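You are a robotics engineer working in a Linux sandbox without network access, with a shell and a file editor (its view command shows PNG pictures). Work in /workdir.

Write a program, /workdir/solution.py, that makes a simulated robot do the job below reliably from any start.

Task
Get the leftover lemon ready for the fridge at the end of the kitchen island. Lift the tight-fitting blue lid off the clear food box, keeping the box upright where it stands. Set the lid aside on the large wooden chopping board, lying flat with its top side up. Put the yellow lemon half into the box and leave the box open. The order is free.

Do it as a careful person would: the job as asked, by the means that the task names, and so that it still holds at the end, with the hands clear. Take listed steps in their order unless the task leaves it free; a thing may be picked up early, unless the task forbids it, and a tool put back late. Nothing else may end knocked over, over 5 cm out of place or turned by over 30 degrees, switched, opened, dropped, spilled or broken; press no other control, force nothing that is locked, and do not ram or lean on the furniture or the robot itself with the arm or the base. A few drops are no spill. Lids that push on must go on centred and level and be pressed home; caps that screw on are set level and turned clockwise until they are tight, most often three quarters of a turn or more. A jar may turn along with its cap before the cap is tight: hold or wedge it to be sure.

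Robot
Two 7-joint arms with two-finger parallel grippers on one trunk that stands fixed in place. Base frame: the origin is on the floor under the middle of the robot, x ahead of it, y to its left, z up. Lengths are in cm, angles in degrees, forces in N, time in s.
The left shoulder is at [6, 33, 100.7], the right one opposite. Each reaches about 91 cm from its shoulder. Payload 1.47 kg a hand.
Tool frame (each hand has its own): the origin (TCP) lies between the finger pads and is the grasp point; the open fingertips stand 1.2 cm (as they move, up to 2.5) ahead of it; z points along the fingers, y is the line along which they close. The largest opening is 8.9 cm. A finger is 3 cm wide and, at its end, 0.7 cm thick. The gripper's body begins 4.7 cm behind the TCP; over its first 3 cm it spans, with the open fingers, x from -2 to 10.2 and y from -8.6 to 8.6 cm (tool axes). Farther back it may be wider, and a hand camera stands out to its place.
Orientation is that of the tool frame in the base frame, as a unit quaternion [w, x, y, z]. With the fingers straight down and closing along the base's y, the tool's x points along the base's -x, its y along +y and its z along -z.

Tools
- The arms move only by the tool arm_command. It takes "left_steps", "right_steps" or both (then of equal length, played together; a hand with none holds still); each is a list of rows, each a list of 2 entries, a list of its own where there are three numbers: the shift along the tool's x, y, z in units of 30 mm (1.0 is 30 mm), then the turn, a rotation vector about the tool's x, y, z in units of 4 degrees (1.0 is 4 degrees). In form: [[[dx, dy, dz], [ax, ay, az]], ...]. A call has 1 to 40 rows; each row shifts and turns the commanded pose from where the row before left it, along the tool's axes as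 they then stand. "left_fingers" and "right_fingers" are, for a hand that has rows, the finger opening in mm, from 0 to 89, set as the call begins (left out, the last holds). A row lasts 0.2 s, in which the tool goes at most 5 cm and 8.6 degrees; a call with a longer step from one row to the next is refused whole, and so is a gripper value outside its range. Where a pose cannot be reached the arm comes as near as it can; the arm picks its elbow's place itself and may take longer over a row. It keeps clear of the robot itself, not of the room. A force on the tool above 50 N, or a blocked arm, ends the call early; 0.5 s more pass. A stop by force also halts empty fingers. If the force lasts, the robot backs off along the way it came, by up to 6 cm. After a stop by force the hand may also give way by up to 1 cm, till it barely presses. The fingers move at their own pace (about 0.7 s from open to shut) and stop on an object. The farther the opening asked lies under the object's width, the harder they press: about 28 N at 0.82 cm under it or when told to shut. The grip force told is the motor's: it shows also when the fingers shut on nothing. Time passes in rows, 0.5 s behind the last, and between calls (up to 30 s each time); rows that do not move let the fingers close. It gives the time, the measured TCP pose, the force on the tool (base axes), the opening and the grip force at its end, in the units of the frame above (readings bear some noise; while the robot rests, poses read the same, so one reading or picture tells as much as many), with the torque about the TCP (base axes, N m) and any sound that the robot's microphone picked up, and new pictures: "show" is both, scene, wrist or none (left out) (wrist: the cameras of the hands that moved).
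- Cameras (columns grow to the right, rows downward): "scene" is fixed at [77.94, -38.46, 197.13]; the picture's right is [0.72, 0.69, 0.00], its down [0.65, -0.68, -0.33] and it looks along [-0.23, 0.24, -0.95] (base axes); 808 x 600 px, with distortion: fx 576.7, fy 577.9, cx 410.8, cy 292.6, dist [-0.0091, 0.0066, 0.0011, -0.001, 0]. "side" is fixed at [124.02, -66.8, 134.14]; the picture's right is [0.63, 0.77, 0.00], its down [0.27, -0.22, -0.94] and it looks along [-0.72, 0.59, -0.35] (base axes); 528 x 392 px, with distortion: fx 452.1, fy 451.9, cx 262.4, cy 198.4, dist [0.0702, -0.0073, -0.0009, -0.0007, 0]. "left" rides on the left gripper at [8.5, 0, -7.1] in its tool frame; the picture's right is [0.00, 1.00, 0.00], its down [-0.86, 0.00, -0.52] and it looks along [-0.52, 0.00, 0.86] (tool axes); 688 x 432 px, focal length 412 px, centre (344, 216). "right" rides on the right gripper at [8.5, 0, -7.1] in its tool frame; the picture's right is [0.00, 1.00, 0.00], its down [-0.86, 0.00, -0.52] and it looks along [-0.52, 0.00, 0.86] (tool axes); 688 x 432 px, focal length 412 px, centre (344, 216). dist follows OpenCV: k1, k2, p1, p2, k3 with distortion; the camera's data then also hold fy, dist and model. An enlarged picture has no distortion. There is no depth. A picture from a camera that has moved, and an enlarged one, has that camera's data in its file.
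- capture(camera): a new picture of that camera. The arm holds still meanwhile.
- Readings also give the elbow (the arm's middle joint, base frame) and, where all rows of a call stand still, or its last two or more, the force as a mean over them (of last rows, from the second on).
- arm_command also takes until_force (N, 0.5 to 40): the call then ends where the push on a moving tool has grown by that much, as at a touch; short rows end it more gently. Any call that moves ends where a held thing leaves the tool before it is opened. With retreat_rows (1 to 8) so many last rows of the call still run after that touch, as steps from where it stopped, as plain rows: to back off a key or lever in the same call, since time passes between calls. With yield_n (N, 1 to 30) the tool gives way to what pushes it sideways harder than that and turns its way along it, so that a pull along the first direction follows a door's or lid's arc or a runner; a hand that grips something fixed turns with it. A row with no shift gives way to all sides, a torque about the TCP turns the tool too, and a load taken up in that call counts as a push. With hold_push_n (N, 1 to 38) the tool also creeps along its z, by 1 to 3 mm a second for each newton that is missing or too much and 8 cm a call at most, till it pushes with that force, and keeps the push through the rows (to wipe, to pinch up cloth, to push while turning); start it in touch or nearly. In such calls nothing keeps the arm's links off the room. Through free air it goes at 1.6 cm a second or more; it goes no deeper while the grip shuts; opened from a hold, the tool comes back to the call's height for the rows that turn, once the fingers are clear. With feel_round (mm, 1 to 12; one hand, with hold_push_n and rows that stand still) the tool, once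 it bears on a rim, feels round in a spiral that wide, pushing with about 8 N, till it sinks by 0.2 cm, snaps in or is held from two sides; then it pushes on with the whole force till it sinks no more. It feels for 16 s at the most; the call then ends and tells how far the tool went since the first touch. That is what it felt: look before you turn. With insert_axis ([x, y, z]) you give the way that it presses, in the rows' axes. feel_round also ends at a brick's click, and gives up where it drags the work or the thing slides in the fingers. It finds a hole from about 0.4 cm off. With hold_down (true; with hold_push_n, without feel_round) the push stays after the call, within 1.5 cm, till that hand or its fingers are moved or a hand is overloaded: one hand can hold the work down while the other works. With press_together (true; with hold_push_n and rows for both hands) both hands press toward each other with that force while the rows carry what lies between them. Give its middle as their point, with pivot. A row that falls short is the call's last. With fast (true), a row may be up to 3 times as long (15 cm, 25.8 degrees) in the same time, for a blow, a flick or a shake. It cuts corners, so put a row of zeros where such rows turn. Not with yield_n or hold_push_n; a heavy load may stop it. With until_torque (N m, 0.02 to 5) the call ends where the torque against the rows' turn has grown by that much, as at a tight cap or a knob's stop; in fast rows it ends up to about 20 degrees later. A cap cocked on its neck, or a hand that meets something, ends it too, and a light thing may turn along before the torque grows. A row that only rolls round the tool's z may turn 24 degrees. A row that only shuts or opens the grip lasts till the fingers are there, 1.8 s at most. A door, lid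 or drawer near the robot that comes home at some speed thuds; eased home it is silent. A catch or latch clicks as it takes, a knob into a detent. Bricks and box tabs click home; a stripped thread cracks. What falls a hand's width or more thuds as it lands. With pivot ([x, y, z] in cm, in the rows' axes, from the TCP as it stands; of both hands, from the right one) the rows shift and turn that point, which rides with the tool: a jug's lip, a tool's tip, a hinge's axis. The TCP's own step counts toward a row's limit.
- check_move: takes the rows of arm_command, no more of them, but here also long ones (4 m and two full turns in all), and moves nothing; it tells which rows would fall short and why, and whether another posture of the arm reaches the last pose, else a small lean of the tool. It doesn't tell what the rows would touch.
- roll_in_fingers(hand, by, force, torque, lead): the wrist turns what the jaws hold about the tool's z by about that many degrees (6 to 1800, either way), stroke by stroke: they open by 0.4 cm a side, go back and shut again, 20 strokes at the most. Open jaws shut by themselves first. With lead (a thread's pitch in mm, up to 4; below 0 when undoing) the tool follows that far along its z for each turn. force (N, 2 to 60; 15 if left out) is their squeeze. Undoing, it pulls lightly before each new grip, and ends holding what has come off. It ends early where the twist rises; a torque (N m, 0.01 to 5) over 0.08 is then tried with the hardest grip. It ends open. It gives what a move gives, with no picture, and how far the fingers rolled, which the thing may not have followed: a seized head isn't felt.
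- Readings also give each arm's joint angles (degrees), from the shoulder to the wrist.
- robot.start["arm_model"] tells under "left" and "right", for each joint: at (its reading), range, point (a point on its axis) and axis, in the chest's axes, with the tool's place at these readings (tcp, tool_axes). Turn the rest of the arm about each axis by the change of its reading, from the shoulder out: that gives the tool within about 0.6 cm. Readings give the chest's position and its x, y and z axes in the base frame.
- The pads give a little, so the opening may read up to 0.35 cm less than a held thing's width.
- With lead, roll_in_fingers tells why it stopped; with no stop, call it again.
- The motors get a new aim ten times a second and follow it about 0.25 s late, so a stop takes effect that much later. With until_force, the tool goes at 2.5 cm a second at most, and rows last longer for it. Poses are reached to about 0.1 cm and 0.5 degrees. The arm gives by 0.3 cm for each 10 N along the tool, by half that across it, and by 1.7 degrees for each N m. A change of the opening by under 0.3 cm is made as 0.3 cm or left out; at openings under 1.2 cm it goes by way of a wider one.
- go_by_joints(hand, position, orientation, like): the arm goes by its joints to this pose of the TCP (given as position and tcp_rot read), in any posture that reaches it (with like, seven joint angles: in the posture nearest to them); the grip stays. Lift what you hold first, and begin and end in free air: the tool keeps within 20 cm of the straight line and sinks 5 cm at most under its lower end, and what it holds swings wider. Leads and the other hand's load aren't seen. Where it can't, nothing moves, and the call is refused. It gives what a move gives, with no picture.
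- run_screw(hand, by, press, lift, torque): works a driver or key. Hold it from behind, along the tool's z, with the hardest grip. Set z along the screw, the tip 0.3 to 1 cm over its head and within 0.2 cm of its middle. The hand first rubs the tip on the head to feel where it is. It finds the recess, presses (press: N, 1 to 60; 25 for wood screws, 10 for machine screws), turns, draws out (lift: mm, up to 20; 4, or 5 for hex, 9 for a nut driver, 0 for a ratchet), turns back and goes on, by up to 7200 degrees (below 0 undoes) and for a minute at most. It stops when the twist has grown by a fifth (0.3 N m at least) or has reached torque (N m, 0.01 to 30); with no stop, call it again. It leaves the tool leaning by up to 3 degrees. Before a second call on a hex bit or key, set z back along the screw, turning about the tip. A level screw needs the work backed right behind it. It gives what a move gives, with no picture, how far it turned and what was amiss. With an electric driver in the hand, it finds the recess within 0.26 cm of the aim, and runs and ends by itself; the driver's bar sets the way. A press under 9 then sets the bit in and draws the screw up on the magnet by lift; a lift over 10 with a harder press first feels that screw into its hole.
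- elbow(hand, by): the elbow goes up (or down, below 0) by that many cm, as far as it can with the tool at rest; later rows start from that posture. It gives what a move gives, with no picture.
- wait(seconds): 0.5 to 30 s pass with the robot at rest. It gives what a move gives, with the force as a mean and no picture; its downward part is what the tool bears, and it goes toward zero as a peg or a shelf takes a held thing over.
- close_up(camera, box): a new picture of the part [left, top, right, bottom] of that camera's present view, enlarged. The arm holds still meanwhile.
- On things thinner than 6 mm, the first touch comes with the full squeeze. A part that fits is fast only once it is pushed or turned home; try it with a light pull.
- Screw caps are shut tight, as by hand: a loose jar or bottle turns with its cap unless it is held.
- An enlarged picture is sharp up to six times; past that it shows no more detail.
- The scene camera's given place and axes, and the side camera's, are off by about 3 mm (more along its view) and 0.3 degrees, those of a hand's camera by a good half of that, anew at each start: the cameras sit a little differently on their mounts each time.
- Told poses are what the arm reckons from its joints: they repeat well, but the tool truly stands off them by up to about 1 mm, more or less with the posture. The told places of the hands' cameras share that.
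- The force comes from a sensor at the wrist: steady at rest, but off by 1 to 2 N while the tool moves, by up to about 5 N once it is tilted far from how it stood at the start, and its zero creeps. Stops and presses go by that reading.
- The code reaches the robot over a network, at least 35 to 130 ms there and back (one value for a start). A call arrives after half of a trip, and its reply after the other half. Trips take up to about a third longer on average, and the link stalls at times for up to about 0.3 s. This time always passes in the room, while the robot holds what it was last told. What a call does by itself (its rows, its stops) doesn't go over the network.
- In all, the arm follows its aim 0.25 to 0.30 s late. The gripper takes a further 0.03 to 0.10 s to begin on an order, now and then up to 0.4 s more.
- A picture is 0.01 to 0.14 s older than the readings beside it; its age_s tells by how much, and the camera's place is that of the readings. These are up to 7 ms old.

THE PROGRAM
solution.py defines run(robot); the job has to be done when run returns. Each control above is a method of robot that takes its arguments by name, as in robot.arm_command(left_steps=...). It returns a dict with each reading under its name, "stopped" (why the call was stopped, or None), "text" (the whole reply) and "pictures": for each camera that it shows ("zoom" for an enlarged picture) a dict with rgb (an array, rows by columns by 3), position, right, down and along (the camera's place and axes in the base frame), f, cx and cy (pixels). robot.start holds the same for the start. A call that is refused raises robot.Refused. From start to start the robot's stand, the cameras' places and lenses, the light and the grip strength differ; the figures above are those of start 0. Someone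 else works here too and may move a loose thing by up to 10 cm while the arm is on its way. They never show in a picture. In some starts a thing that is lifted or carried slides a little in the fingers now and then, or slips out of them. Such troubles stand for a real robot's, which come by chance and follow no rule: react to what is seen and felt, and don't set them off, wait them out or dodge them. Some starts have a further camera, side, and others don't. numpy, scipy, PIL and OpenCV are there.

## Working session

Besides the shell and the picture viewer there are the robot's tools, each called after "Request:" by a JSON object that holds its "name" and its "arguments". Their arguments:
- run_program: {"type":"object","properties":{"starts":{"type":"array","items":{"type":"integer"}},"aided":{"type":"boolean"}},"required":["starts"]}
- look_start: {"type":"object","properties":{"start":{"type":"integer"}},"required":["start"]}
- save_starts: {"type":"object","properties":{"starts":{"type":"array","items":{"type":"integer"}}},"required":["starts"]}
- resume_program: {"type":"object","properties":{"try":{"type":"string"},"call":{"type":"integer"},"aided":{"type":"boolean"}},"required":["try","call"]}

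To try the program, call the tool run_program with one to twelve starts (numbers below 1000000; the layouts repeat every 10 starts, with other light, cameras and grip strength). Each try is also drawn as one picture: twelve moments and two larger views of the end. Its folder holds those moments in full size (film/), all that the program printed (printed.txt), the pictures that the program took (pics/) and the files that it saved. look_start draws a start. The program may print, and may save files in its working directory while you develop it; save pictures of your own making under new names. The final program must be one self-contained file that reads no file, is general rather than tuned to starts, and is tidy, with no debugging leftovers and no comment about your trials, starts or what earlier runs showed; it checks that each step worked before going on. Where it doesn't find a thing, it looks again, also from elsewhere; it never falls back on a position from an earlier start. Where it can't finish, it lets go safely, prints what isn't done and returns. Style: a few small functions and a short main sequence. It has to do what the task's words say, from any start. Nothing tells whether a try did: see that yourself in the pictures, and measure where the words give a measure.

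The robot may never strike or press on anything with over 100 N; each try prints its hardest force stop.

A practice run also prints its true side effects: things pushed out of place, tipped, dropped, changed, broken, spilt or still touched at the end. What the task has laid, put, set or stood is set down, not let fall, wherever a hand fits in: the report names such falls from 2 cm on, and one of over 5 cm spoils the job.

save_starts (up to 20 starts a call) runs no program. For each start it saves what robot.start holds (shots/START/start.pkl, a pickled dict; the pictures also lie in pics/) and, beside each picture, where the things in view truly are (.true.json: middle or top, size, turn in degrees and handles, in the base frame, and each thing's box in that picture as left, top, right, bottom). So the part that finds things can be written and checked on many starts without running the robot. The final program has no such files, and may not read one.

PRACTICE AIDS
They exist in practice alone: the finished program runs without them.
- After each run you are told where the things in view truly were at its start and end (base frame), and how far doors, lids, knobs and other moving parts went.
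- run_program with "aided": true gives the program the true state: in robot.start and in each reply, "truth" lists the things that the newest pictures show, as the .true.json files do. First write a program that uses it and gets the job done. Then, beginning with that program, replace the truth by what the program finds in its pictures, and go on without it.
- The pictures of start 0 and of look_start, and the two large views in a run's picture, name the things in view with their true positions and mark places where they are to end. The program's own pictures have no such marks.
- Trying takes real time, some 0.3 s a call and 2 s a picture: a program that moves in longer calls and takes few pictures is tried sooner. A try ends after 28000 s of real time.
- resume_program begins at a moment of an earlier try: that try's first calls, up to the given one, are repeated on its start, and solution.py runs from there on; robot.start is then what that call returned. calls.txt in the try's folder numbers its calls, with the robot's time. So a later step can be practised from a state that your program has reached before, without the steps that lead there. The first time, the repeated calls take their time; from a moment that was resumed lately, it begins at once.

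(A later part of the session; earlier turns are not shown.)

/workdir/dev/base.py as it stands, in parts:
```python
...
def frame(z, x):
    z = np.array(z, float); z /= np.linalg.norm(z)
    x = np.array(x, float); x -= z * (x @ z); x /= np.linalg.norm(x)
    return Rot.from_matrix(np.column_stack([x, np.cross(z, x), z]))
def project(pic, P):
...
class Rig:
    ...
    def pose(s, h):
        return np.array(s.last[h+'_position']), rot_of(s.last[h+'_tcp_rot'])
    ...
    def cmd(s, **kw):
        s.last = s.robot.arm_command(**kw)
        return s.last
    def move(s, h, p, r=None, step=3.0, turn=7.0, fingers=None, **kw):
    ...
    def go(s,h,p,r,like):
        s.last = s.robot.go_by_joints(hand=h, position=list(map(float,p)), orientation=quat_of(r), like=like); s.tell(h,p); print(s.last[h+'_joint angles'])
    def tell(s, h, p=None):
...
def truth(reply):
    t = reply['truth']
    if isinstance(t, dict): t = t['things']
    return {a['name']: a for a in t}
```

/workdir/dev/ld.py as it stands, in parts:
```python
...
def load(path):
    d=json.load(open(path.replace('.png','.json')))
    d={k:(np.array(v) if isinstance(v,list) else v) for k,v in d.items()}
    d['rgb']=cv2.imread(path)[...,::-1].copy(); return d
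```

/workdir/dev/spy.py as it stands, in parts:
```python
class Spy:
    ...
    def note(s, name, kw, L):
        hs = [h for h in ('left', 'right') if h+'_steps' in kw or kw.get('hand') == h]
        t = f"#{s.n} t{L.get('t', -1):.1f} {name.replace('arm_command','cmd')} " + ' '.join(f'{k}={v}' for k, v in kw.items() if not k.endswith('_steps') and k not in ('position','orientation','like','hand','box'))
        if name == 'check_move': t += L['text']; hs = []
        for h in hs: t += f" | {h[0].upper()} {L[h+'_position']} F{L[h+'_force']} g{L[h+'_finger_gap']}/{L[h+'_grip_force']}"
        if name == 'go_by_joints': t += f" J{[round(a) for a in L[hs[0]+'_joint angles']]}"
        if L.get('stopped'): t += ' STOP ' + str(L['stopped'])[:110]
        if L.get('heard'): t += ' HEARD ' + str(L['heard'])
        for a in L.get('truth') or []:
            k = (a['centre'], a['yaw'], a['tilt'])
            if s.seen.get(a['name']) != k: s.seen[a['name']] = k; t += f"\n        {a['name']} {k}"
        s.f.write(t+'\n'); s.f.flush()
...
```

```bash
cd /workdir; for s in 2 3 5 6 8 11; do echo "== $s"; sed -n '/left_fingers=75/,$p' runs/010_start$s/log.txt | grep -v -e orange -e board -e ' lid' | cut -c1-150; done; echo == 12; sed -n '/right_fingers=0/,/right_fingers=25/p' runs/010_start12/log.txt | cut -c1-170 | grep -v 'food box'; grep -h -B0 'HEARD pop' runs/010*/log.txt | cut -c1-140
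```

```text
== 2
#29 t53.4 cmd left_fingers=75 | L [73.25, 40.31, 97.39] F[-0.1, 0.3, -0.1] g7.44/0.1
        lemon half ([74.3, 43.5, 92.8], 93.0, 0)
#30 t55.4 cmd until_force=5 | L [73.38, 40.24, 93.85] F[-0.1, 0.3, -0.2] g7.44/0.0
#31 t57.4 cmd left_fingers=0 | L [73.31, 40.31, 93.83] F[-0.2, 0.5, 0.5] g0.0/22.0
        lemon half ([73.4, 44.7, 92.8], 84.0, 0)
#32 t58.8 cmd  | L [73.28, 40.25, 100.42] F[0.2, 0.2, -0.2] g0.0/22.8
#33 t63.3 cmd  | L [57.72, 6.26, 101.36] F[0.1, 0.4, 0.2] g0.0/22.8
#34 t67.2 cmd until_force=3 | L [57.72, 6.3, 94.22] F[-0.2, -0.1, 0.7] g0.0/21.9 STOP stopped in row 3 (left hand): the force on the tool changed by a
        food box ([57.9, 6.3, 94.4], -178.0, 0)
#35 t68.8 cmd left_fingers=68 | L [57.7, 6.31, 94.21] F[0.1, 0.0, 0.1] g6.79/0.2
        food box ([59.1, 6.3, 94.4], -179.0, 0)
#36 t71.0 cmd  | L [57.65, 6.33, 109.4] F[-0.2, 0.1, -0.3] g6.79/0.0
== 3
#29 t56.0 cmd left_fingers=75 | L [73.67, 36.51, 97.51] F[0.3, 0.1, 0.2] g7.57/0.1
        lemon half ([74.7, 34.6, 93.0], 92.0, 0)
#30 t58.0 cmd until_force=5 | L [73.71, 36.4, 94.08] F[0.4, -0.4, 0.5] g7.57/0.2
#31 t59.8 cmd left_fingers=0 | L [73.73, 36.52, 94.27] F[-1.9, 0.0, 4.9] g4.79/25.7
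        lemon half ([73.9, 34.4, 93.0], 94.0, 0)
#32 t61.2 cmd  | L [73.51, 36.45, 100.33] F[0.4, -0.1, -0.4] g4.79/25.0
        lemon half ([73.6, 34.4, 99.1], 93.0, 1)
#33 t64.8 cmd  | L [58.25, 12.74, 101.53] F[0.3, 0.0, -0.3] g4.79/25.3
        lemon half ([58.3, 10.7, 100.3], 94.0, 0)
#34 t66.3 cmd until_force=3 | L [58.32, 12.77, 100.25] F[-0.3, -0.1, -0.3] g4.79/25.4 STOP stopped in row 1 (left hand): the force on the tool changed
        lemon half ([58.4, 10.7, 99.0], 94.0, 2)
#35 t67.7 cmd left_fingers=68 | L [58.3, 12.78, 100.28] F[-0.2, -0.2, 0.4] g6.8/0.0
        food box ([58.3, 12.8, 94.6], -176.0, 0)
        lemon half ([58.5, 14.1, 93.7], -98.0, 138)
#36 t69.3 cmd  | L [58.3, 12.7, 109.58] F[0.2, 0.1, 0.4] g6.8/0.0
== 5
#29 t56.1 cmd left_fingers=75 | L [74.6, 41.46, 96.64] F[0.1, -0.3, 0.2] g7.47/0.0
#30 t57.8 cmd until_force=5 | L [74.64, 41.49, 96.45] F[0.2, -0.2, 0.4] g7.47/0.0
#31 t59.8 cmd left_fingers=0 | L [74.65, 41.49, 96.45] F[0.0, -0.1, 0.2] g0.0/22.1
#32 t60.7 cmd  | L [74.7, 41.56, 96.56] F[-0.1, 0.0, 0.5] g0.0/21.9
#33 t64.8 cmd  | L [59.9, 12.18, 100.66] F[0.0, -0.2, 0.3] g0.0/22.0
#34 t68.7 cmd until_force=3 | L [59.89, 12.22, 93.5] F[0.1, -0.2, 1.0] g0.0/22.3 STOP stopped in row 3 (left hand): the force on the tool changed by a
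        food box ([60.1, 12.2, 93.7], -176.0, 0)
#35 t70.3 cmd left_fingers=68 | L [59.88, 12.22, 93.5] F[0.1, -0.2, 0.2] g6.81/0.1
        food box ([61.3, 12.3, 93.7], -175.0, 0)
#36 t72.6 cmd  | L [59.9, 12.26, 108.6] F[0.0, -0.2, 0.3] g6.81/0.1
== 6
#29 t57.6 cmd left_fingers=75 | L [69.55, 24.85, 98.06] F[0.0, -0.2, -0.5] g7.43/0.1
        lemon half ([68.5, 23.2, 93.5], 87.0, 0)
#30 t59.7 cmd until_force=5 | L [69.7, 24.53, 94.56] F[0.0, 0.0, 0.0] g7.43/0.0
#31 t61.6 cmd left_fingers=0 | L [69.74, 24.51, 94.77] F[-0.3, -0.4, 2.7] g4.67/25.9
        lemon half ([69.7, 23.1, 93.5], 87.0, 0)
#32 t63.1 cmd  | L [69.55, 24.74, 101.92] F[0.1, -0.4, -0.6] g4.67/25.2
        lemon half ([69.5, 23.4, 100.7], 86.0, 1)
#33 t66.4 cmd  | L [57.65, 3.01, 102.06] F[0.2, 0.2, -0.6] g4.67/25.7
        lemon half ([57.6, 1.6, 100.8], 87.0, 1)
#34 t68.0 cmd until_force=3 | L [57.62, 3.01, 100.8] F[0.0, -0.1, -0.2] g4.67/25.5 STOP stopped in row 1 (left hand): the force on the tool changed by
        lemon half ([57.6, 1.6, 99.6], 87.0, 1)
#35 t69.2 cmd left_fingers=68 | L [57.62, 3.1, 100.8] F[0.0, -0.3, 0.2] g6.76/0.1
        food box ([57.6, 3.1, 95.1], 177.0, 0)
        lemon half ([55.4, 4.4, 94.2], -35.0, 138)
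#36 t70.9 cmd  | L [57.66, 3.07, 110.02] F[0.4, -0.3, -0.5] g6.76/0.1
        lemon half ([55.5, 4.4, 94.2], -36.0, 138)
== 8
#29 t53.1 cmd left_fingers=75 | L [74.71, 35.28, 101.56] F[0.2, 0.3, -0.3] g7.49/0.1
#30 t56.3 cmd until_force=5 | L [75.94, 36.35, 94.97] F[-0.1, 0.0, -0.3] g7.49/0.0
#31 t57.6 cmd left_fingers=0 | L [75.97, 36.38, 96.34] F[-0.9, 0.0, 2.2] g0.0/22.8 STOP stopped in row 2 (left hand): the force on the tool passed its
        lemon half ([76.4, 36.8, 92.4], 90.0, 0)
#32 t58.3 cmd  | L [75.93, 36.39, 96.39] F[0.0, 0.5, -0.4] g0.0/23.0
#33 t62.1 cmd  | L [61.87, 8.4, 100.97] F[0.1, 0.2, -0.1] g0.0/23.0
        lemon half ([76.4, 36.7, 92.4], 90.0, 0)
#34 t65.9 cmd until_force=3 | L [61.79, 8.35, 93.89] F[0.0, 0.0, 0.4] g0.0/22.1 STOP stopped in row 3 (left hand): the force on the tool changed by as
        food box ([61.8, 8.3, 94.0], -180.0, 0)
#35 t67.4 cmd left_fingers=68 | L [61.81, 8.37, 93.86] F[-0.1, 0.4, 0.1] g6.77/0.0
        food box ([61.0, 8.4, 94.0], -179.0, 0)
#36 t69.7 cmd  | L [61.77, 8.38, 108.89] F[-0.2, 0.1, -0.1] g6.77/0.1
== 11
#30 t59.9 cmd left_fingers=75 | L [70.28, 39.21, 97.73] F[-0.5, -0.1, 0.2] g7.44/0.0
#31 t62.0 cmd until_force=5 | L [70.2, 39.15, 94.12] F[-0.1, -0.3, 0.2] g7.44/0.0
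#32 t63.9 cmd left_fingers=0 | L [70.15, 39.2, 94.13] F[-0.5, -0.2, 0.2] g4.49/25.1
#33 t65.4 cmd  | L [70.17, 39.15, 101.62] F[-0.1, -0.2, -0.4] g4.49/23.6
        lemon half ([70.2, 39.2, 100.7], 93.0, 1)
#34 t69.3 cmd  | L [56.94, 10.41, 101.52] F[0.0, 0.0, -0.1] g4.49/23.7
        lemon half ([56.9, 10.5, 100.6], 93.0, 1)
#35 t73.1 cmd until_force=3 | L [56.96, 10.46, 94.58] F[0.2, 0.0, 0.7] g4.49/24.5 STOP stopped in row 3 (left hand): the force on the tool changed by 
        lemon half ([57.0, 10.5, 93.6], 93.0, 0)
#36 t74.6 cmd left_fingers=68 | L [56.96, 10.46, 94.58] F[-0.1, 0.1, 0.1] g6.76/0.0
#37 t76.9 cmd  | L [56.9, 10.41, 109.61] F[0.0, 0.2, 0.2] g6.76/0.0
== 12
#10 t22.4 cmd right_fingers=0 | R [55.52, -0.39, 97.92] F[-0.3, -2.4, -0.4] g1.83/27.6
#11 t23.3 cmd  | L [52.33, 5.98, 93.93] F[-1.8, 1.4, 8.5] g7.84/27.5 | R [55.52, -0.39, 97.97] F[-0.1, -1.9, -2.4] g1.83/27.7
#12 t24.1 cmd  | L [52.35, 5.97, 93.94] F[-2.2, 1.7, 10.8] g7.84/28.0 | R [55.53, -0.39, 98.01] F[0.2, -1.9, -4.6] g1.83/28.3
        lid ([57.8, 6.2, 97.4], -178.0, 1)
#13 t25.0 cmd  | L [52.39, 5.95, 93.92] F[-1.0, 0.5, 10.1] g7.84/27.5 | R [55.56, -0.43, 98.31] F[-0.1, -2.3, -4.5] g1.83/27.9 HEARD pop
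        lid ([57.9, 6.2, 97.7], -178.0, 1)
#14 t26.6 cmd  | R [55.49, -0.61, 98.02] F[1.5, -3.0, -5.3] g1.76/27.7
        lid ([57.8, 6.1, 97.9], -178.0, 3)
#15 t28.1 cmd  | R [55.29, -0.87, 98.06] F[2.2, 2.4, -7.5] g1.76/27.5
        lid ([57.6, 5.8, 98.0], -178.0, 3)
#16 t29.9 cmd  | R [55.23, -1.3, 99.34] F[1.7, 5.9, -20.7] g1.76/28.2
        lid ([57.6, 5.4, 98.8], -178.0, 2)
#17 t31.8 cmd  | R [56.23, -9.16, 100.61] F[-1.0, -1.3, -0.5] g0.0/22.9 STOP stopped in row 4 (right hand): the held thing left the tool; the commanded pose is now the me
        lid ([58.1, 5.9, 97.7], 179.0, 4)
#18 t40.4 cmd  | R [57.28, -28.95, 99.19] F[-0.7, -1.3, -0.3] g0.0/23.1
        lid ([58.1, 5.8, 97.7], 179.0, 4)
#19 t43.8 cmd  | R [57.68, -35.94, 98.57] F[-0.5, -1.2, -0.1] g0.0/22.6
#20 t46.7 cmd until_force=2 | R [57.68, -35.86, 97.45] F[-0.4, -1.3, -0.4] g0.0/22.8
#21 t47.9 cmd right_fingers=25 | R [57.68, -35.86, 97.45] F[-0.3, -1.3, -0.5] g2.5/0.1
#14 t25.8 cmd  | L [51.52, 10.09, 94.19] F[-0.3, 1.8, 11.5] g7.84/27.4 | R [54.76, 3.6, 98.9] F[0.5, -2.0, -3.2] g1.79/28.3 HEARD pop
--
#14 t25.3 cmd  | L [51.43, -0.65, 93.68] F[0.9, 0.6, 9.6] g7.85/27.5 | R [53.98, -7.46, 98.31] F[0.8, -2.3, -1.8] g1.81/27.7 HEARD pop
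--
#14 t26.6 cmd  | L [51.53, 9.95, 94.25] F[-2.0, 0.9, 11.8] g7.88/27.5 | R [54.73, 3.7, 98.69] F[1.0, -0.6, -4.8] g1.84/27.4 HEARD pop
--
#13 t25.0 cmd  | L [52.39, 5.95, 93.92] F[-1.0, 0.5, 10.1] g7.84/27.5 | R [55.56, -0.43, 98.31] F[-0.1, -2.3, -4.5] g1.83/27.9 HEARD pop
--
#13 t25.1 cmd  | L [52.32, 6.06, 93.96] F[-2.9, 2.4, 12.0] g7.84/27.8 | R [55.5, -0.45, 98.49] F[0.2, -2.9, -0.1] g1.8/27.8 HEARD pop
--
#13 t25.1 cmd  | L [52.92, 12.3, 94.1] F[-2.1, 0.7, 10.8] g7.84/27.9 | R [56.3, 5.96, 98.54] F[1.0, -1.8, -5.3] g1.84/28.2 HEARD pop
--
#15 t27.1 cmd  | L [55.7, 10.45, 94.31] F[-1.0, 1.2, 12.2] g7.85/27.8 | R [59.16, 4.11, 99.17] F[0.3, 0.9, 0.2] g1.8/27.5 HEARD pop
--
#13 t25.3 cmd  | L [54.58, 11.81, 93.12] F[-1.6, 0.1, 12.0] g7.84/28.1 | R [57.91, 5.37, 97.71] F[-0.4, -0.9, -1.9] g1.79/28.5 HEARD pop
--
#13 t24.8 cmd  | L [52.27, 3.31, 94.5] F[-0.9, 0.5, 9.3] g7.84/27.6 | R [54.8, -3.4, 99.02] F[2.7, -1.4, -4.7] g1.84/27.6 HEARD pop
--
#13 t24.6 cmd  | L [47.17, 2.62, 94.04] F[-3.5, 2.3, 14.2] g7.89/28.1 | R [49.79, -4.06, 98.11] F[0.9, -2.3, -9.0] g1.84/27.9 HEARD pop
--
#13 t24.9 cmd  | L [56.41, 8.24, 93.41] F[-1.3, 0.2, 9.8] g7.8/28.0 | R [59.56, 1.74, 97.81] F[1.9, -1.3, -3.2] g1.85/28.0 HEARD pop
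--
#14 t26.6 cmd  | L [51.0, 5.31, 92.99] F[-2.6, 2.3, 12.7] g7.83/27.7 | R [54.22, -1.22, 97.67] F[0.4, -3.1, -3.3] g1.8/28.7 HEARD pop
```

```bash
cd /workdir; sed -i "s/k = (a\['centre'\], a\['yaw'\], a\['tilt'\])/k = (a['centre'], a.get('yaw'), a.get('tilt'))/" dev/spy.py; cat > dev/e6.py <<'EOF'
def run(robot):
    g = Rig(robot); T = truth(robot.start); g.tell=lambda *a:None
    still=[[[0,0,0],[0,0,0]]]; X,Y,Z = np.eye(3)
    z0=T['lemon half']['foot_top_z'][0]
    L=np.array(T['lemon half']['centre']); L[2]=z0
    a=np.radians(10); d=-Z*np.cos(a)+X*np.sin(a); rd=frame(d,X)
    g.go('left',L-18*d,rd,[0,30,0,80,0,70,0])
    g.move('left',L-6*d,rd); g.last=robot.wait(seconds=2)
    L=np.array(truth(g.last)['lemon half']['centre']); L[2]=z0
    g.move('left',L-6*d,rd,fingers=68)
    g.move('left',L-3*d,rd); g.move('left',L-1.5*d,rd,step=.15,until_force=2)
    p,_=g.pose('left'); print('touch',p[2]-z0)
    g.move('left',p-.5*d,rd)
    out=[]
    for w in (56,55,54,53,52,51,50):
        g.cmd(left_steps=still*3,left_fingers=w); out.append((w,g.last['left_finger_gap'],g.last['left_grip_force']))
        g.cmd(left_steps=still,left_fingers=62)
    print(out)
EOF
cat dev/base.py dev/e6.py dev/spy.py | sed "s/; print(s.last\[h+'_joint angles'\])//" > solution.py
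```

```text
(no output)
```

Request:
{"name": "run_program", "arguments": {"starts": [11,1,10,8], "aided": true}}

```text
start 11: the program ran to its end; ended at 33 s after 21 calls; force stops 0; side effects: none; picture: runs/011_start11/film.png
truly, at the start (base frame, cm): food box middle [56.9, 10.4, 94.7], turned -177.0 degrees; lid middle [56.9, 10.4, 97.7], turned -177.0 degrees; wooden board middle [60.1, -25.5, 92.8], turned -177.0 degrees; lemon half middle [70.2, 39.2, 93.2], turned 93.0 degrees
truly, at the end (base frame, cm): food box middle [56.9, 10.4, 94.7], turned -177.0 degrees; lid middle [56.9, 10.4, 97.7], turned -177.0 degrees; wooden board middle [60.1, -25.5, 92.8], turned -177.0 degrees; lemon half middle [69.8, 47.3, 93.2], turned 100.0 degrees; orange half middle [88.8, 30.3, 93.6], turned 93.0 degrees
touch 2.1299999999999955
[(56, 5.59, 0.0), (55, 5.47, 0.0), (54, 5.4, 0.1), (53, 5.33, 0.5), (52, 5.24, 1.6), (51, 5.24, 1.9), (50, 5.16, 4.4)]

start 1: the program ran to its end; ended at 31 s after 21 calls; force stops 0; side effects: none; picture: runs/011_start1/film.png
truly, at the start (base frame, cm): food box middle [56.9, 10.4, 94.7], turned -177.0 degrees; lid middle [56.9, 10.4, 97.7], turned -177.0 degrees; wooden board middle [60.1, -25.5, 92.8], turned -177.0 degrees; lemon half middle [70.2, 39.2, 93.2], turned 93.0 degrees
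truly, at the end (base frame, cm): food box middle [56.9, 10.4, 94.7], turned -177.0 degrees; lid middle [56.9, 10.4, 97.7], turned -177.0 degrees; wooden board middle [60.1, -25.5, 92.8], turned -177.0 degrees; lemon half middle [70.2, 39.2, 93.2], turned 93.0 degrees; orange half middle [88.8, 30.3, 93.6], turned 93.0 degrees
touch 2.1899999999999977
[(56, 5.6, 0.1), (55, 5.49, 0.1), (54, 5.4, 0.2), (53, 5.36, 1.0), (52, 5.32, 1.8), (51, 5.28, 4.0), (50, 5.24, 5.2)]

start 10: the program ran to its end; ended at 31 s after 21 calls; force stops 0; side effects: none; picture: runs/011_start10/film.png
truly, at the start (base frame, cm): food box middle [56.8, -0.9, 94.3], turned 177.0 degrees; lid middle [56.8, -0.9, 97.2], turned 177.0 degrees; wooden board middle [55.9, -36.9, 92.3], turned 177.0 degrees; lemon half middle [73.2, 26.3, 92.7], turned 87.0 degrees
truly, at the end (base frame, cm): food box middle [56.8, -0.9, 94.3], turned 177.0 degrees; lid middle [56.8, -0.9, 97.2], turned 177.0 degrees; wooden board middle [55.9, -36.9, 92.3], turned 177.0 degrees; lemon half middle [68.8, 22.0, 92.7], turned 87.0 degrees; orange half middle [90.7, 15.3, 93.1], turned 87.0 degrees
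touch 2.200000000000003
[(56, 5.6, 0.1), (55, 5.47, 0.0), (54, 5.4, 0.0), (53, 5.36, 1.1), (52, 5.32, 1.9), (51, 5.28, 4.2), (50, 5.24, 4.8)]

start 8: the program ran to its end; ended at 29 s after 21 calls; force stops 0; side effects: none; picture: runs/011_start8/film.png
truly, at the start (base frame, cm): food box middle [61.8, 8.4, 94.0], turned -179.0 degrees; lid middle [61.8, 8.4, 96.9], turned -179.0 degrees; wooden board middle [63.2, -27.5, 92.1], turned -179.0 degrees; lemon half middle [76.4, 36.6, 92.4], turned 91.0 degrees
truly, at the end (base frame, cm): food box middle [61.8, 8.4, 94.0], turned -179.0 degrees; lid middle [61.8, 8.4, 96.9], turned -179.0 degrees; wooden board middle [63.2, -27.5, 92.1], turned -179.0 degrees; lemon half middle [76.4, 36.6, 92.4], turned 91.0 degrees; orange half middle [94.6, 26.8, 92.8], turned 91.0 degrees
touch 2.309999999999988
[(56, 5.59, 0.1), (55, 5.47, 0.4), (54, 5.4, 0.5), (53, 5.35, 1.1), (52, 5.33, 2.3), (51, 5.33, 4.3), (50, 5.23, 6.8)]
```

```bash
cd /workdir; grep -v -e orange -e board -e 'lid ' -e 'food box' runs/011_start10/log.txt | head -16 | cut -c1-170; sed -n '24,40p' runs/010_start3/log.txt | grep -A2 -e '^#2[5-8]' | cut -c1-100;  grep -B1 'lemon' runs/010_start3/log.txt | head -12 | cut -c1-100; cat > /tmp/k.py <<'EOF'
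import sys; sys.path.insert(0,'dev')
from base import *; from kin import *
np.set_printoptions(precision=0,suppress=True,linewidth=200)
X,Y,Z=np.eye(3)
for dist in (62,66,69,72,76,80,84):
    o=[]
    for t in (0,10,20,30,40):
        a=np.radians(t); d=-Z*np.cos(a)+X*np.sin(a); r=frame(d,X); s=''
        for P in (np.array([6+dist,33,90.5])-2.4*d, np.array([6+dist,33,90.5])-12*d):
            q,e=ik('left',P,r,np.array([0,50,0,70,0,30,0.])); s+=f'{q[3]:.0f}/' if e<.1 else '--/'
        o.append(s)
    print(dist,o)
EOF
python3 /tmp/k.py
```

```text
#0 t0.0 start 
        lemon half ([73.2, 26.3, 92.7], 87.0, 0)
#1 t3.8 go_by_joints  | L [70.09, 26.3, 108.94] F[0.4, -0.3, 0.1] g8.87/0.0 J[8, 28, -2, 62, 0, 80, 6]
#2 t5.5 cmd  | L [72.16, 26.25, 97.12] F[0.0, -0.2, -0.1] g8.87/0.1
        lemon half ([68.9, 22.1, 92.7], 87.0, 0)
#3 t8.1 wait seconds=2
        lemon half ([68.8, 22.0, 92.7], 87.0, 0)
#4 t9.4 cmd left_fingers=68 | L [67.72, 22.03, 97.1] F[0.2, -0.4, -0.2] g6.8/0.0
#5 t10.4 cmd  | L [68.26, 22.01, 94.11] F[0.4, -0.2, -0.3] g6.8/0.1
#6 t12.6 cmd until_force=2 | L [68.46, 22.05, 93.4] F[0.2, -0.5, 0.4] g6.8/0.1 STOP stopped in row 8 (left hand): the force on the tool changed by as much as was asked; t
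>> touch 2.200000000000003
#7 t13.4 cmd  | L [68.36, 21.99, 93.84] F[0.3, -0.2, -0.3] g6.8/0.1
#8 t14.8 cmd left_fingers=56 | L [68.36, 22.01, 93.92] F[0.3, -0.3, -0.1] g5.6/0.1
#9 t15.8 cmd left_fingers=62 | L [68.36, 22.01, 93.91] F[0.0, -0.3, -0.3] g6.19/0.0
#10 t17.2 cmd left_fingers=55 | L [68.36, 22.01, 93.91] F[0.3, -0.4, -0.4] g5.47/0.0
#11 t18.2 cmd left_fingers=62 | L [68.36, 22.01, 93.91] F[0.4, -0.3, -0.2] g6.19/0.0
        wooden board ([61.8, -23.1, 92.7], -176.0, 0)
        lemon half ([71.3, 41.7, 93.0], 94.0, 0)
--
#28 t54.9 cmd  | L [71.33, 41.67, 97.61] F[0.1, -0.4, 0.7] g8.84/0.1
        lemon half ([73.7, 36.5, 93.0], 91.0, 0)
#29 t56.0 cmd left_fingers=75 | L [73.67, 36.51, 97.51] F[0.3, 0.1, 0.2] g7.57/0.1
        lemon half ([74.7, 34.6, 93.0], 92.0, 0)
--
#31 t59.8 cmd left_fingers=0 | L [73.73, 36.52, 94.27] F[-1.9, 0.0, 4.9] g4.79/25.7
        lemon half ([73.9, 34.4, 93.0], 94.0, 0)
#32 t61.2 cmd  | L [73.51, 36.45, 100.33] F[0.4, -0.1, -0.4] g4.79/25.0
        lemon half ([73.6, 34.4, 99.1], 93.0, 1)
62 ['80/65/', '96/90/', '110/109/', '121/125/', '129/138/']
66 ['64/41/', '84/78/', '99/99/', '111/116/', '120/130/']
69 ['45/--/', '73/66/', '90/91/', '103/109/', '113/123/']
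72 ['--/--/', '59/50/', '80/82/', '94/102/', '105/117/']
76 ['--/--/', '--/--/', '63/66/', '81/90/', '93/107/']
80 ['--/--/', '--/--/', '29/41/', '65/77/', '80/96/']
84 ['--/--/', '--/--/', '--/--/', '35/59/', '63/83/']
```

Request:
{"name": "save_starts", "arguments": {"starts": [20,21,22,23,24,25,26,27,28,29,30,31,32,33,34,35,36,37,38,39]}}

```text
shots/20: start.pkl, pics/000_scene.true.json, pics/000_right.true.json, pics/000_left.true.json, pics/000_side.true.json
shots/21: start.pkl, pics/000_scene.true.json, pics/000_right.true.json, pics/000_left.true.json, pics/000_side.true.json
shots/22: start.pkl, pics/000_scene.true.json, pics/000_right.true.json, pics/000_left.true.json, pics/000_side.true.json
shots/23: start.pkl, pics/000_scene.true.json, pics/000_right.true.json, pics/000_left.true.json, pics/000_side.true.json
shots/24: start.pkl, pics/000_scene.true.json, pics/000_right.true.json, pics/000_left.true.json, pics/000_side.true.json
shots/25: start.pkl, pics/000_scene.true.json, pics/000_right.true.json, pics/000_left.true.json, pics/000_side.true.json
shots/26: start.pkl, pics/000_scene.true.json, pics/000_right.true.json, pics/000_left.true.json, pics/000_side.true.json
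shots/27: start.pkl, pics/000_scene.true.json, pics/000_right.true.json, pics/000_left.true.json, pics/000_side.true.json
shots/28: start.pkl, pics/000_scene.true.json, pics/000_right.true.json, pics/000_left.true.json, pics/000_side.true.json
shots/29: start.pkl, pics/000_scene.true.json, pics/000_right.true.json, pics/000_left.true.json, pics/000_side.true.json
shots/30: start.pkl, pics/000_scene.true.json, pics/000_right.true.json, pics/000_left.true.json, pics/000_side.true.json
shots/31: start.pkl, pics/000_scene.true.json, pics/000_right.true.json, pics/000_left.true.json, pics/000_side.true.json
shots/32: start.pkl, pics/000_scene.true.json, pics/000_right.true.json, pics/000_left.true.json, pics/000_side.true.json
shots/33: start.pkl, pics/000_scene.true.json, pics/000_right.true.json, pics/000_left.true.json, pics/000_side.true.json
shots/34: start.pkl, pics/000_scene.true.json, pics/000_right.true.json, pics/000_left.true.json, pics/000_side.true.json
shots/35: start.pkl, pics/000_scene.true.json, pics/000_right.true.json, pics/000_left.true.json, pics/000_side.true.json
shots/36: start.pkl, pics/000_scene.true.json, pics/000_right.true.json, pics/000_left.true.json, pics/000_side.true.json
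shots/37: start.pkl, pics/000_scene.true.json, pics/000_right.true.json, pics/000_left.true.json, pics/000_side.true.json
shots/38: start.pkl, pics/000_scene.true.json, pics/000_right.true.json, pics/000_left.true.json, pics/000_side.true.json
shots/39: start.pkl, pics/000_scene.true.json, pics/000_right.true.json, pics/000_left.true.json, pics/000_side.true.json
```

```bash
cd /workdir; cat > /tmp/c.py <<'EOF'
import sys,pickle,json,collections; sys.path.insert(0,'dev')
from base import *
S=collections.defaultdict(list)
for i in range(40):
    s=pickle.load(open(f'shots/{i}/start.pkl','rb'))
    T={t['name']:t for t in json.load(open(f'shots/{i}/pics/000_scene.true.json'))['things']}
    if len(T)<4 or 'side' not in s['pictures']: print(i,list(T),list(s['pictures']))
    if 'lemon half' not in T: continue
    if T['lemon half']['tilt'] or T['lid']['size']!=[17,9.8,1.7]: print(i,T)
    y=np.radians(T['lid']['yaw']+180); u=np.array([np.cos(y),np.sin(y),0]); v=np.array([-u[1],u[0],0])
    pts={k:np.array(t['centre']) for k,t in T.items() if k!='food box'}
    pts['orange']=pts['lemon half']+18.05*u-10*v; pts['lid']+=[0,0,.8]; pts['lidrim']=pts['lid']+4.3*v; pts['counter']=pts['lemon half']-8*v
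    for cam in ('scene','left'):
        p=s['pictures'][cam]; L=np.log(cv2.GaussianBlur(p['rgb'].astype(np.float32),(0,0),1.2)+6); L-=np.median(L.reshape(-1,3),0)
        for k,P in pts.items():
            x,y=project(p,P)[0].astype(int)
            if 3<x<L.shape[1]-3 and 3<y<L.shape[0]-3 and p['rgb'][y,x].max()>50:
                c=np.median(L[y-3:y+4,x-3:x+4].reshape(-1,3),0); S[cam,k].append((c[0]-c[1],c[1]-c[2],c[2]-c[0]))
for k,a in S.items():
    a=np.array(a); print(k,len(a),'R/G',np.percentile(a[:,0],[0,50,100]).round(2),'G/B',np.percentile(a[:,1],[0,50,100]).round(2),'B/R',np.percentile(a[:,2],[0,50,100]).round(2))
EOF
python3 /tmp/c.py
```

```text
('scene', 'lid') 40 R/G [-0.4  -0.24 -0.14] G/B [-0.59 -0.41 -0.21] B/R [0.36 0.67 0.95]
('scene', 'wooden board') 40 R/G [0.04 0.16 0.27] G/B [0.08 0.25 0.6 ] B/R [-0.72 -0.4  -0.23]
('scene', 'lemon half') 40 R/G [-0.1   0.05  0.16] G/B [0.55 1.18 2.27] B/R [-2.23 -1.19 -0.58]
('scene', 'orange') 32 R/G [0.25 0.45 0.63] G/B [0.1  0.59 2.32] B/R [-2.91 -1.13 -0.43]
('scene', 'lidrim') 40 R/G [-0.42 -0.23 -0.12] G/B [-0.59 -0.39 -0.15] B/R [0.27 0.64 0.97]
('scene', 'counter') 40 R/G [-0.2  -0.06 -0.01] G/B [-0.21 -0.02  0.04] B/R [-0.03  0.09  0.4 ]
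('left', 'lid') 40 R/G [-0.57 -0.41 -0.27] G/B [-0.65 -0.46 -0.32] B/R [0.7  0.88 1.09]
('left', 'lemon half') 39 R/G [-0.09  0.03  0.17] G/B [0.76 1.31 2.73] B/R [-2.67 -1.34 -0.85]
('left', 'lidrim') 40 R/G [-0.55 -0.39 -0.26] G/B [-0.64 -0.44 -0.29] B/R [0.67 0.83 1.07]
('left', 'counter') 40 R/G [-0.2  -0.08 -0.  ] G/B [-0.07  0.02  0.12] B/R [-0.07  0.05  0.25]
('left', 'wooden board') 4 R/G [0.02 0.08 0.1 ] G/B [0.23 0.27 0.29] B/R [-0.37 -0.33 -0.31]
('left', 'orange') 5 R/G [0.38 0.46 0.6 ] G/B [0.41 0.88 1.15] B/R [-1.62 -1.4  -0.97]
```

```bash
cd /workdir; cat > dev/p1_vision.py <<'EOF'
"""Take the lid off the food box, lay it on the board and put the lemon half into the box.

Lengths are in cm, angles in degrees and forces in N.
"""
from collections import namedtuple

import cv2
import numpy as np
from scipy.ndimage import map_coordinates
from scipy.optimize import least_squares
from scipy.spatial.transform import Rotation

UP = np.array([0.0, 0.0, 1.0])

# Sizes of the things; pairs are half the length and half the width.
LID_HALF, LID_HEIGHT = (8.5, 4.9), 1.7
FLAP_HALF, FLAP_DROP = 2.7, 1.05            # the lid's end flaps, on which it stands
BOX_HALF, BOX_HEIGHT, BOX_FLOOR = (8.1, 4.5), 6.1, 0.4
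BOX_WAIST = 7.85                            # width of the box below its rim
SKIRT_HEIGHT = 5.1                          # lower edge of the seated lid over the counter
BOARD_HALF, BOARD_HEIGHT = (18.0, 12.5), 2.2
LEMON_RADIUS = 2.75


class Place(namedtuple("Place", "centre yaw")):
    """The middle of a thing's underside, and the heading of its long axis."""

    @property
    def ahead(self):
        return heading(self.yaw)

    @property
    def left(self):
        return heading(self.yaw + 90)

    def at(self, ahead, left, up):
        return self.centre + ahead * self.ahead + left * self.left + up * UP

    def local(self, point):
        return np.array([self.ahead, self.left, UP]) @ (point - self.centre)


def heading(yaw):
    return np.array([cos(yaw), sin(yaw), 0.0])


def bearing(vector):
    return np.degrees(np.arctan2(vector[1], vector[0]))


def sin(degrees):
    return np.sin(np.radians(degrees))


def cos(degrees):
    return np.cos(np.radians(degrees))


def apart(a, b):
    """Level distance between two points."""
    return np.linalg.norm((a - b)[:2])


# ------------------------------------------------------------------------------ seeing

def lens(pic):
    matrix = np.array([[pic["f"], 0, pic["cx"] - 0.5],
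                       [0, pic.get("fy", pic["f"]), pic["cy"] - 0.5], [0, 0, 1]])
    axes = np.array([pic["right"], pic["down"], pic["along"]], float)
    return matrix, np.array(pic.get("dist", np.zeros(5)), float), axes


def project(pic, points):
    matrix, (k1, k2, p1, p2, k3), axes = lens(pic)
    x, y, depth = np.moveaxis((points - pic["position"]) @ axes.T, -1, 0)
    x, y = np.clip([x, y] / np.maximum(depth, 0.5), -3, 3)
    r = x * x + y * y
    gain = 1 + r * (k1 + r * (k2 + r * k3)) + 2 * (p1 * y + p2 * x)
    return np.stack([x * gain + p2 * r, y * gain + p1 * r], -1) @ matrix[:2, :2] + matrix[:2, 2]


def rays(pic, pixels):
    matrix, dist, axes = lens(pic)
    flat = cv2.undistortPoints(np.array(pixels, float).reshape(-1, 1, 2), matrix, dist)[:, 0]
    return flat @ axes[:2] + axes[2]


def on_level(pic, pixels, z):
    ray = rays(pic, pixels)
    return pic["position"] + ray * (z - pic["position"][2]) / ray[:, 2:]


def tints(pic):
    """Each pixel's shares of red, green and blue, with the picture's colour cast taken out."""
    rgb = cv2.GaussianBlur(pic["rgb"].astype(np.float32), (0, 0), 0.8)
    sample = rgb[::4, ::4].reshape(-1, 3)
    pale = sample[sample.min(1) >= np.percentile(sample.min(1), 60)]
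    rgb = rgb / np.maximum(np.median(pale, 0), 1) + 0.04
    return np.moveaxis(rgb / rgb.sum(2, keepdims=True), -1, 0)


def blueness(pic):
    red, _, blue = tints(pic)
    return np.clip((blue - red) / 0.2, 0, 1)


def yellowness(pic):
    red, green, blue = tints(pic)
    return np.clip((green - blue) / 0.22, 0, 1) * np.clip((1.5 - red / green) / 0.15, 0, 1)


def lid_shape():
    turns = np.arange(0.01, 360, 10)
    corners = np.sign([cos(turns), sin(turns)]).T * (np.array(LID_HALF) - 3.0)
    rings = [np.c_[corners + radius * np.c_[cos(turns), sin(turns)], np.full(len(turns), z)]
             for radius, z in ((3.0, 0), (3.0, LID_HEIGHT - 0.3), (2.7, LID_HEIGHT))]
    flaps = [(a * (LID_HALF[0] + 0.15), b * FLAP_HALF, -FLAP_DROP) for a in (-1, 1) for b in (-1, 1)]
    return np.vstack(rings + [flaps])


def lemon_shape():
    return LEMON_RADIUS * np.array([heading(yaw) * cos(rise) + UP * sin(rise)
                                    for yaw in range(0, 360, 12) for rise in range(0, 90, 12)])


def silhouette(pic, shape, place, count=80):
    """Points of a convex shape that lie on its outline, with their pixels and outward normals."""
    pixels = project(pic, place.at(*shape.T[..., None]))
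    hull = cv2.convexHull(pixels.astype(np.float32), returnPoints=False)[:, 0]
    ring = shape[np.r_[hull, hull[0]]]
    run = np.r_[0, np.cumsum(np.linalg.norm(np.diff(ring, axis=0), axis=1))]
    stops = np.linspace(0, run[-1], count, endpoint=False)
    points = np.column_stack([np.interp(stops, run, column) for column in ring.T])
    pixels = project(pic, place.at(*points.T[..., None]))
    normals = (np.roll(pixels, -1, 0) - np.roll(pixels, 1, 0))[:, ::-1] * [1, -1]
    return points, pixels, normals / (np.linalg.norm(normals, axis=1, keepdims=True) + 1e-9)


def fit_outline(pic, cue, shape, place, height_known):
    """Shift a shape till its outline lies on the cue's edge; also give the share that does."""
    start = np.r_[place.centre, place.yaw]
    anchor = np.array([0, 0, 30 if height_known else 0, 0.003])
    for reach in (1.2, 0.7, 0.5, 0.4):
        scale = pic["f"] / np.linalg.norm(place.centre - pic["position"])
        points, pixels, normals = silhouette(pic, shape, place)
        offsets = np.linspace(-1, 1, 25) * max(reach * scale, 3.5)
        probes = pixels[:, None] + offsets[:, None] * normals[:, None]
        profile = map_coordinates(cue, [probes[..., 1], probes[..., 0]], order=1, cval=np.nan)
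        seen = profile[:, :3].mean(1) - profile[:, -3:].mean(1) > 0.35
        if seen.sum() < 12:
            return place, 0.0
        drop = np.maximum(profile[seen, :-2] - profile[seen, 2:], 0) ** 3
        edges = pixels[seen] + normals[seen] * (drop @ offsets[1:-1] / drop.sum(1))[:, None]

        def misses(guess):
            drawn = project(pic, Place(guess[:3], guess[3]).at(*points[seen].T[..., None]))
            return ((drawn - edges) * normals[seen]).sum(1) / scale

        best = least_squares(lambda guess: np.r_[misses(guess), anchor * (guess - start)],
                             np.r_[place.centre, place.yaw], loss="soft_l1", f_scale=0.05).x
        place = Place(best[:3], best[3])
    return place, np.sum(np.abs(misses(best)) < 0.2) / len(points)


def patches(cue):
    """The outlines of the largest patches that show the cue."""
    mask = cv2.morphologyEx(np.uint8(cue > 0.5), cv2.MORPH_OPEN, np.ones((3, 3), np.uint8))
    outlines = cv2.findContours(mask, cv2.RETR_EXTERNAL, cv2.CHAIN_APPROX_NONE)[0]
    hulls = sorted(map(cv2.convexHull, outlines), key=cv2.contourArea, reverse=True)
    return [hull[:, 0] for hull in hulls[:8] if cv2.contourArea(hull) > 150]


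def footprint(pic, patch, z):
    """Place, length and width of the rectangle that a patch covers at a height."""
    flat = on_level(pic, patch, z)[:, :2].astype(np.float32)
    middle, (a, b), angle = cv2.minAreaRect(flat)
    yaw = (angle + (90 if a > b else 0)) % 180 - 90
    return Place(np.r_[middle, z], yaw), max(a, b), min(a, b)


def see_lid(pic, z=None):
    """The level lid; without its height z, its size in the picture tells the distance."""
    cue = blueness(pic)
    for patch in patches(cue):
        depth = pic["f"] * np.sqrt(4 * np.prod(LID_HALF) / cv2.contourArea(patch))
        level = pic["position"][2] + depth * rays(pic, patch).mean(0)[2] if z is None else z + 1
        place, length, _ = footprint(pic, patch, level)
        if z is None:
            level += (pic["position"][2] - level) * (1 - 2.06 * LID_HALF[0] / length)
            place = footprint(pic, patch, level)[0]
        place = place._replace(centre=place.centre - UP)
        place, share = fit_outline(pic, cue, lid_shape(), place, z is not None)
        if share > 0.6:
            return place
    return None


def see_lemon(pic, z):
    """The yellow, lemon-sized dome that lies at the height z."""
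    cue = yellowness(pic)
    found = []
    for patch in patches(cue):
        place, length, width = footprint(pic, patch, z + 1)
        if 2.5 < width and 4 < length < 8:
            place = place._replace(centre=place.centre - UP)
            found.append(fit_outline(pic, cue, lemon_shape(), place, True))
    place, share = max(found, key=lambda fit: fit[1], default=(None, 0))
    return place if share > 0.3 else None


def best_rectangle(pic, cue, half, near, span, cell, turns):
    """The level rectangle around a place whose four sides all lie on edges, and their contrast."""
    a, b, n = (round(size / cell) for size in (*half, span))
    rows, columns = np.mgrid[-a - n:a + n + 1, -b - n:b + n + 1][..., None] * cell
    best = None, 0.0
    for turn in turns:
        place = Place(near.centre, near.yaw + turn)
        pixels = project(pic, place.at(rows, columns, 0)).astype(np.float32)
        plan = cv2.remap(cue, pixels, None, cv2.INTER_LINEAR, borderValue=np.nan)
        ends = np.abs(cv2.blur(np.nan_to_num(np.gradient(plan, axis=0)), (b | 1, 1)))[:, b:-b]
        sides = np.abs(cv2.blur(np.nan_to_num(np.gradient(plan, axis=1)), (1, a * 4 // 3 | 1)))[a:-a]
        ends, sides = (cv2.dilate(edge, np.ones((2, 2))) for edge in (ends, sides))
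        score = (ends[:-2 * a] * ends[2 * a:] * sides[:, :-2 * b] * sides[:, 2 * b:]) ** 0.25
        if score.max() > best[1]:
            shift = (np.array(np.unravel_index(score.argmax(), score.shape)) - n - 0.5) * cell
            best = Place(place.at(*shift, 0), place.yaw), score.max()
    return best


def see_board(pic, box):
    """The top of the wood-coloured, board-sized rectangle on the counter around the box."""
    red, _, blue = tints(pic)
    cue = cv2.GaussianBlur(np.clip((red - blue) / 0.15, -0.3, 1), (0, 0), 2)
    near = Place(box.at(0, 0, BOARD_HEIGHT), box.yaw)
    place, contrast = best_rectangle(pic, cue, BOARD_HALF, near, 55, 0.6, range(-90, 90, 3))
    dbg('board', place, contrast)
    return place if contrast > 0.1 else None


def see_open_box(pic, box):
    """The clear box, by the faint edge of its rim, around the place where it was last."""
    cue = cv2.GaussianBlur(np.log(pic["rgb"].astype(np.float32).mean(2) + 10), (0, 0), 1)
    near = Place(box.at(0, 0, BOX_HEIGHT), box.yaw)
    rim, contrast = best_rectangle(pic, cue, BOX_HALF, near, 11, 0.1, np.arange(-21, 22, 1.5))
    dbg('open box', rim, contrast)
    return Place(rim.at(0, 0, -BOX_HEIGHT), rim.yaw) if contrast > 0.01 else None
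EOF
cat > dev/t_vis.py <<'EOF'
import sys,pickle,json,time; sys.path.insert(0,'dev')
import p1_vision as V, numpy as np
np.set_printoptions(precision=2,suppress=True,linewidth=200)
last=[0]
V.dbg=lambda *a:last.__setitem__(0,a[-1])
rows=[]
for i in map(int,sys.argv[1:]):
    s=pickle.load(open(f'shots/{i}/start.pkl','rb'))
    T={t['name']:t for t in json.load(open(f'shots/{i}/pics/000_scene.true.json'))['things']}
    def err(p,n,k=0):
        if p is None or n not in T: print(i,n,'NONE',n in T); return np.full(4,np.nan)
        return np.r_[p.centre-np.r_[T[n]['centre'][:2],T[n]['foot_top_z'][k]],(p.yaw-T[n]['yaw']+90)%180-90]
    p=s['pictures']['scene']; t=time.process_time()
    lid=V.see_lid(p); z=T['food box']['foot_top_z'][0]
    box=V.Place(np.r_[T['lid']['centre'][:2],z],0) if lid is None else V.Place(lid.at(0,0,-5.1),lid.yaw)
    rows.append(np.r_[err(lid,'lid'),err(V.see_lemon(p,z),'lemon half')[:2],err(V.see_board(p,box),'wooden board',1),last[0],time.process_time()-t])
rows=np.array(rows)
print('lid xyz yaw | lemon xy | board xyz yaw contrast | cpu')
for f in (np.nanmin,np.nanmean,np.nanmax,np.nanstd): print(f(rows,0))
EOF
python3 dev/t_vis.py $(seq 0 39)
```

```text
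34 lid NONE True
36 lid NONE True
lid xyz yaw | lemon xy | board xyz yaw contrast | cpu
[-1.15 -0.54 -3.02 -0.77 -0.89 -0.73 -1.18 -1.02 -3.02 -0.77  0.27  0.3 ]
[-0.2   0.29 -1.45  0.29  0.02  0.25 -0.12 -0.12 -1.39  0.3   0.34  0.33]
[1.54 1.49 0.08 1.03 1.06 1.98 1.38 1.19 0.08 1.03 0.4  0.4 ]
[0.55 0.49 0.6  0.35 0.43 0.56 0.55 0.55 0.67 0.36 0.04 0.02]
```

```bash
cd /workdir; cat > /tmp/v.py <<'EOF'
import sys,pickle,json,time,cv2; sys.path.insert(0,'dev')
import p1_vision as V, numpy as np
out=[]
for i in (34,36,5,10):
    s=pickle.load(open(f'shots/{i}/start.pkl','rb')); p=s['pictures']['scene']
    T={t['name']:t for t in json.load(open(f'shots/{i}/pics/000_scene.true.json'))['things']}
    pl=V.Place(np.r_[T['lid']['centre'][:2],T['lid']['foot_top_z'][0]],T['lid']['yaw']+180)
    cue=V.blueness(p); f,sh=V.fit_outline(p,cue,V.lid_shape(),pl,True); print(sh,len(V.patches(cue)))
    x,y=V.project(p,pl.centre).astype(int); R=75
    px=V.silhouette(p,V.lid_shape(),f)[1]
    ims=[]
    for im in (p['rgb'][...,::-1],np.uint8(np.dstack([cue]*3)*255)):
        im=cv2.resize(im[y-R:y+R,x-R:x+R],None,fx=3,fy=3,interpolation=cv2.INTER_CUBIC)
        for q in px: cv2.circle(im,tuple(np.round((q-[x-R,y-R]+.5)*3-.5).astype(int)),1,(0,0,255),-1)
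        ims.append(im)
    out.append(np.vstack(ims))
cv2.imwrite('/tmp/a.png',np.hstack(out))
EOF
python3 /tmp/v.py
```

```text
0.95 3
0.85 4
0.925 3
0.725 2
```

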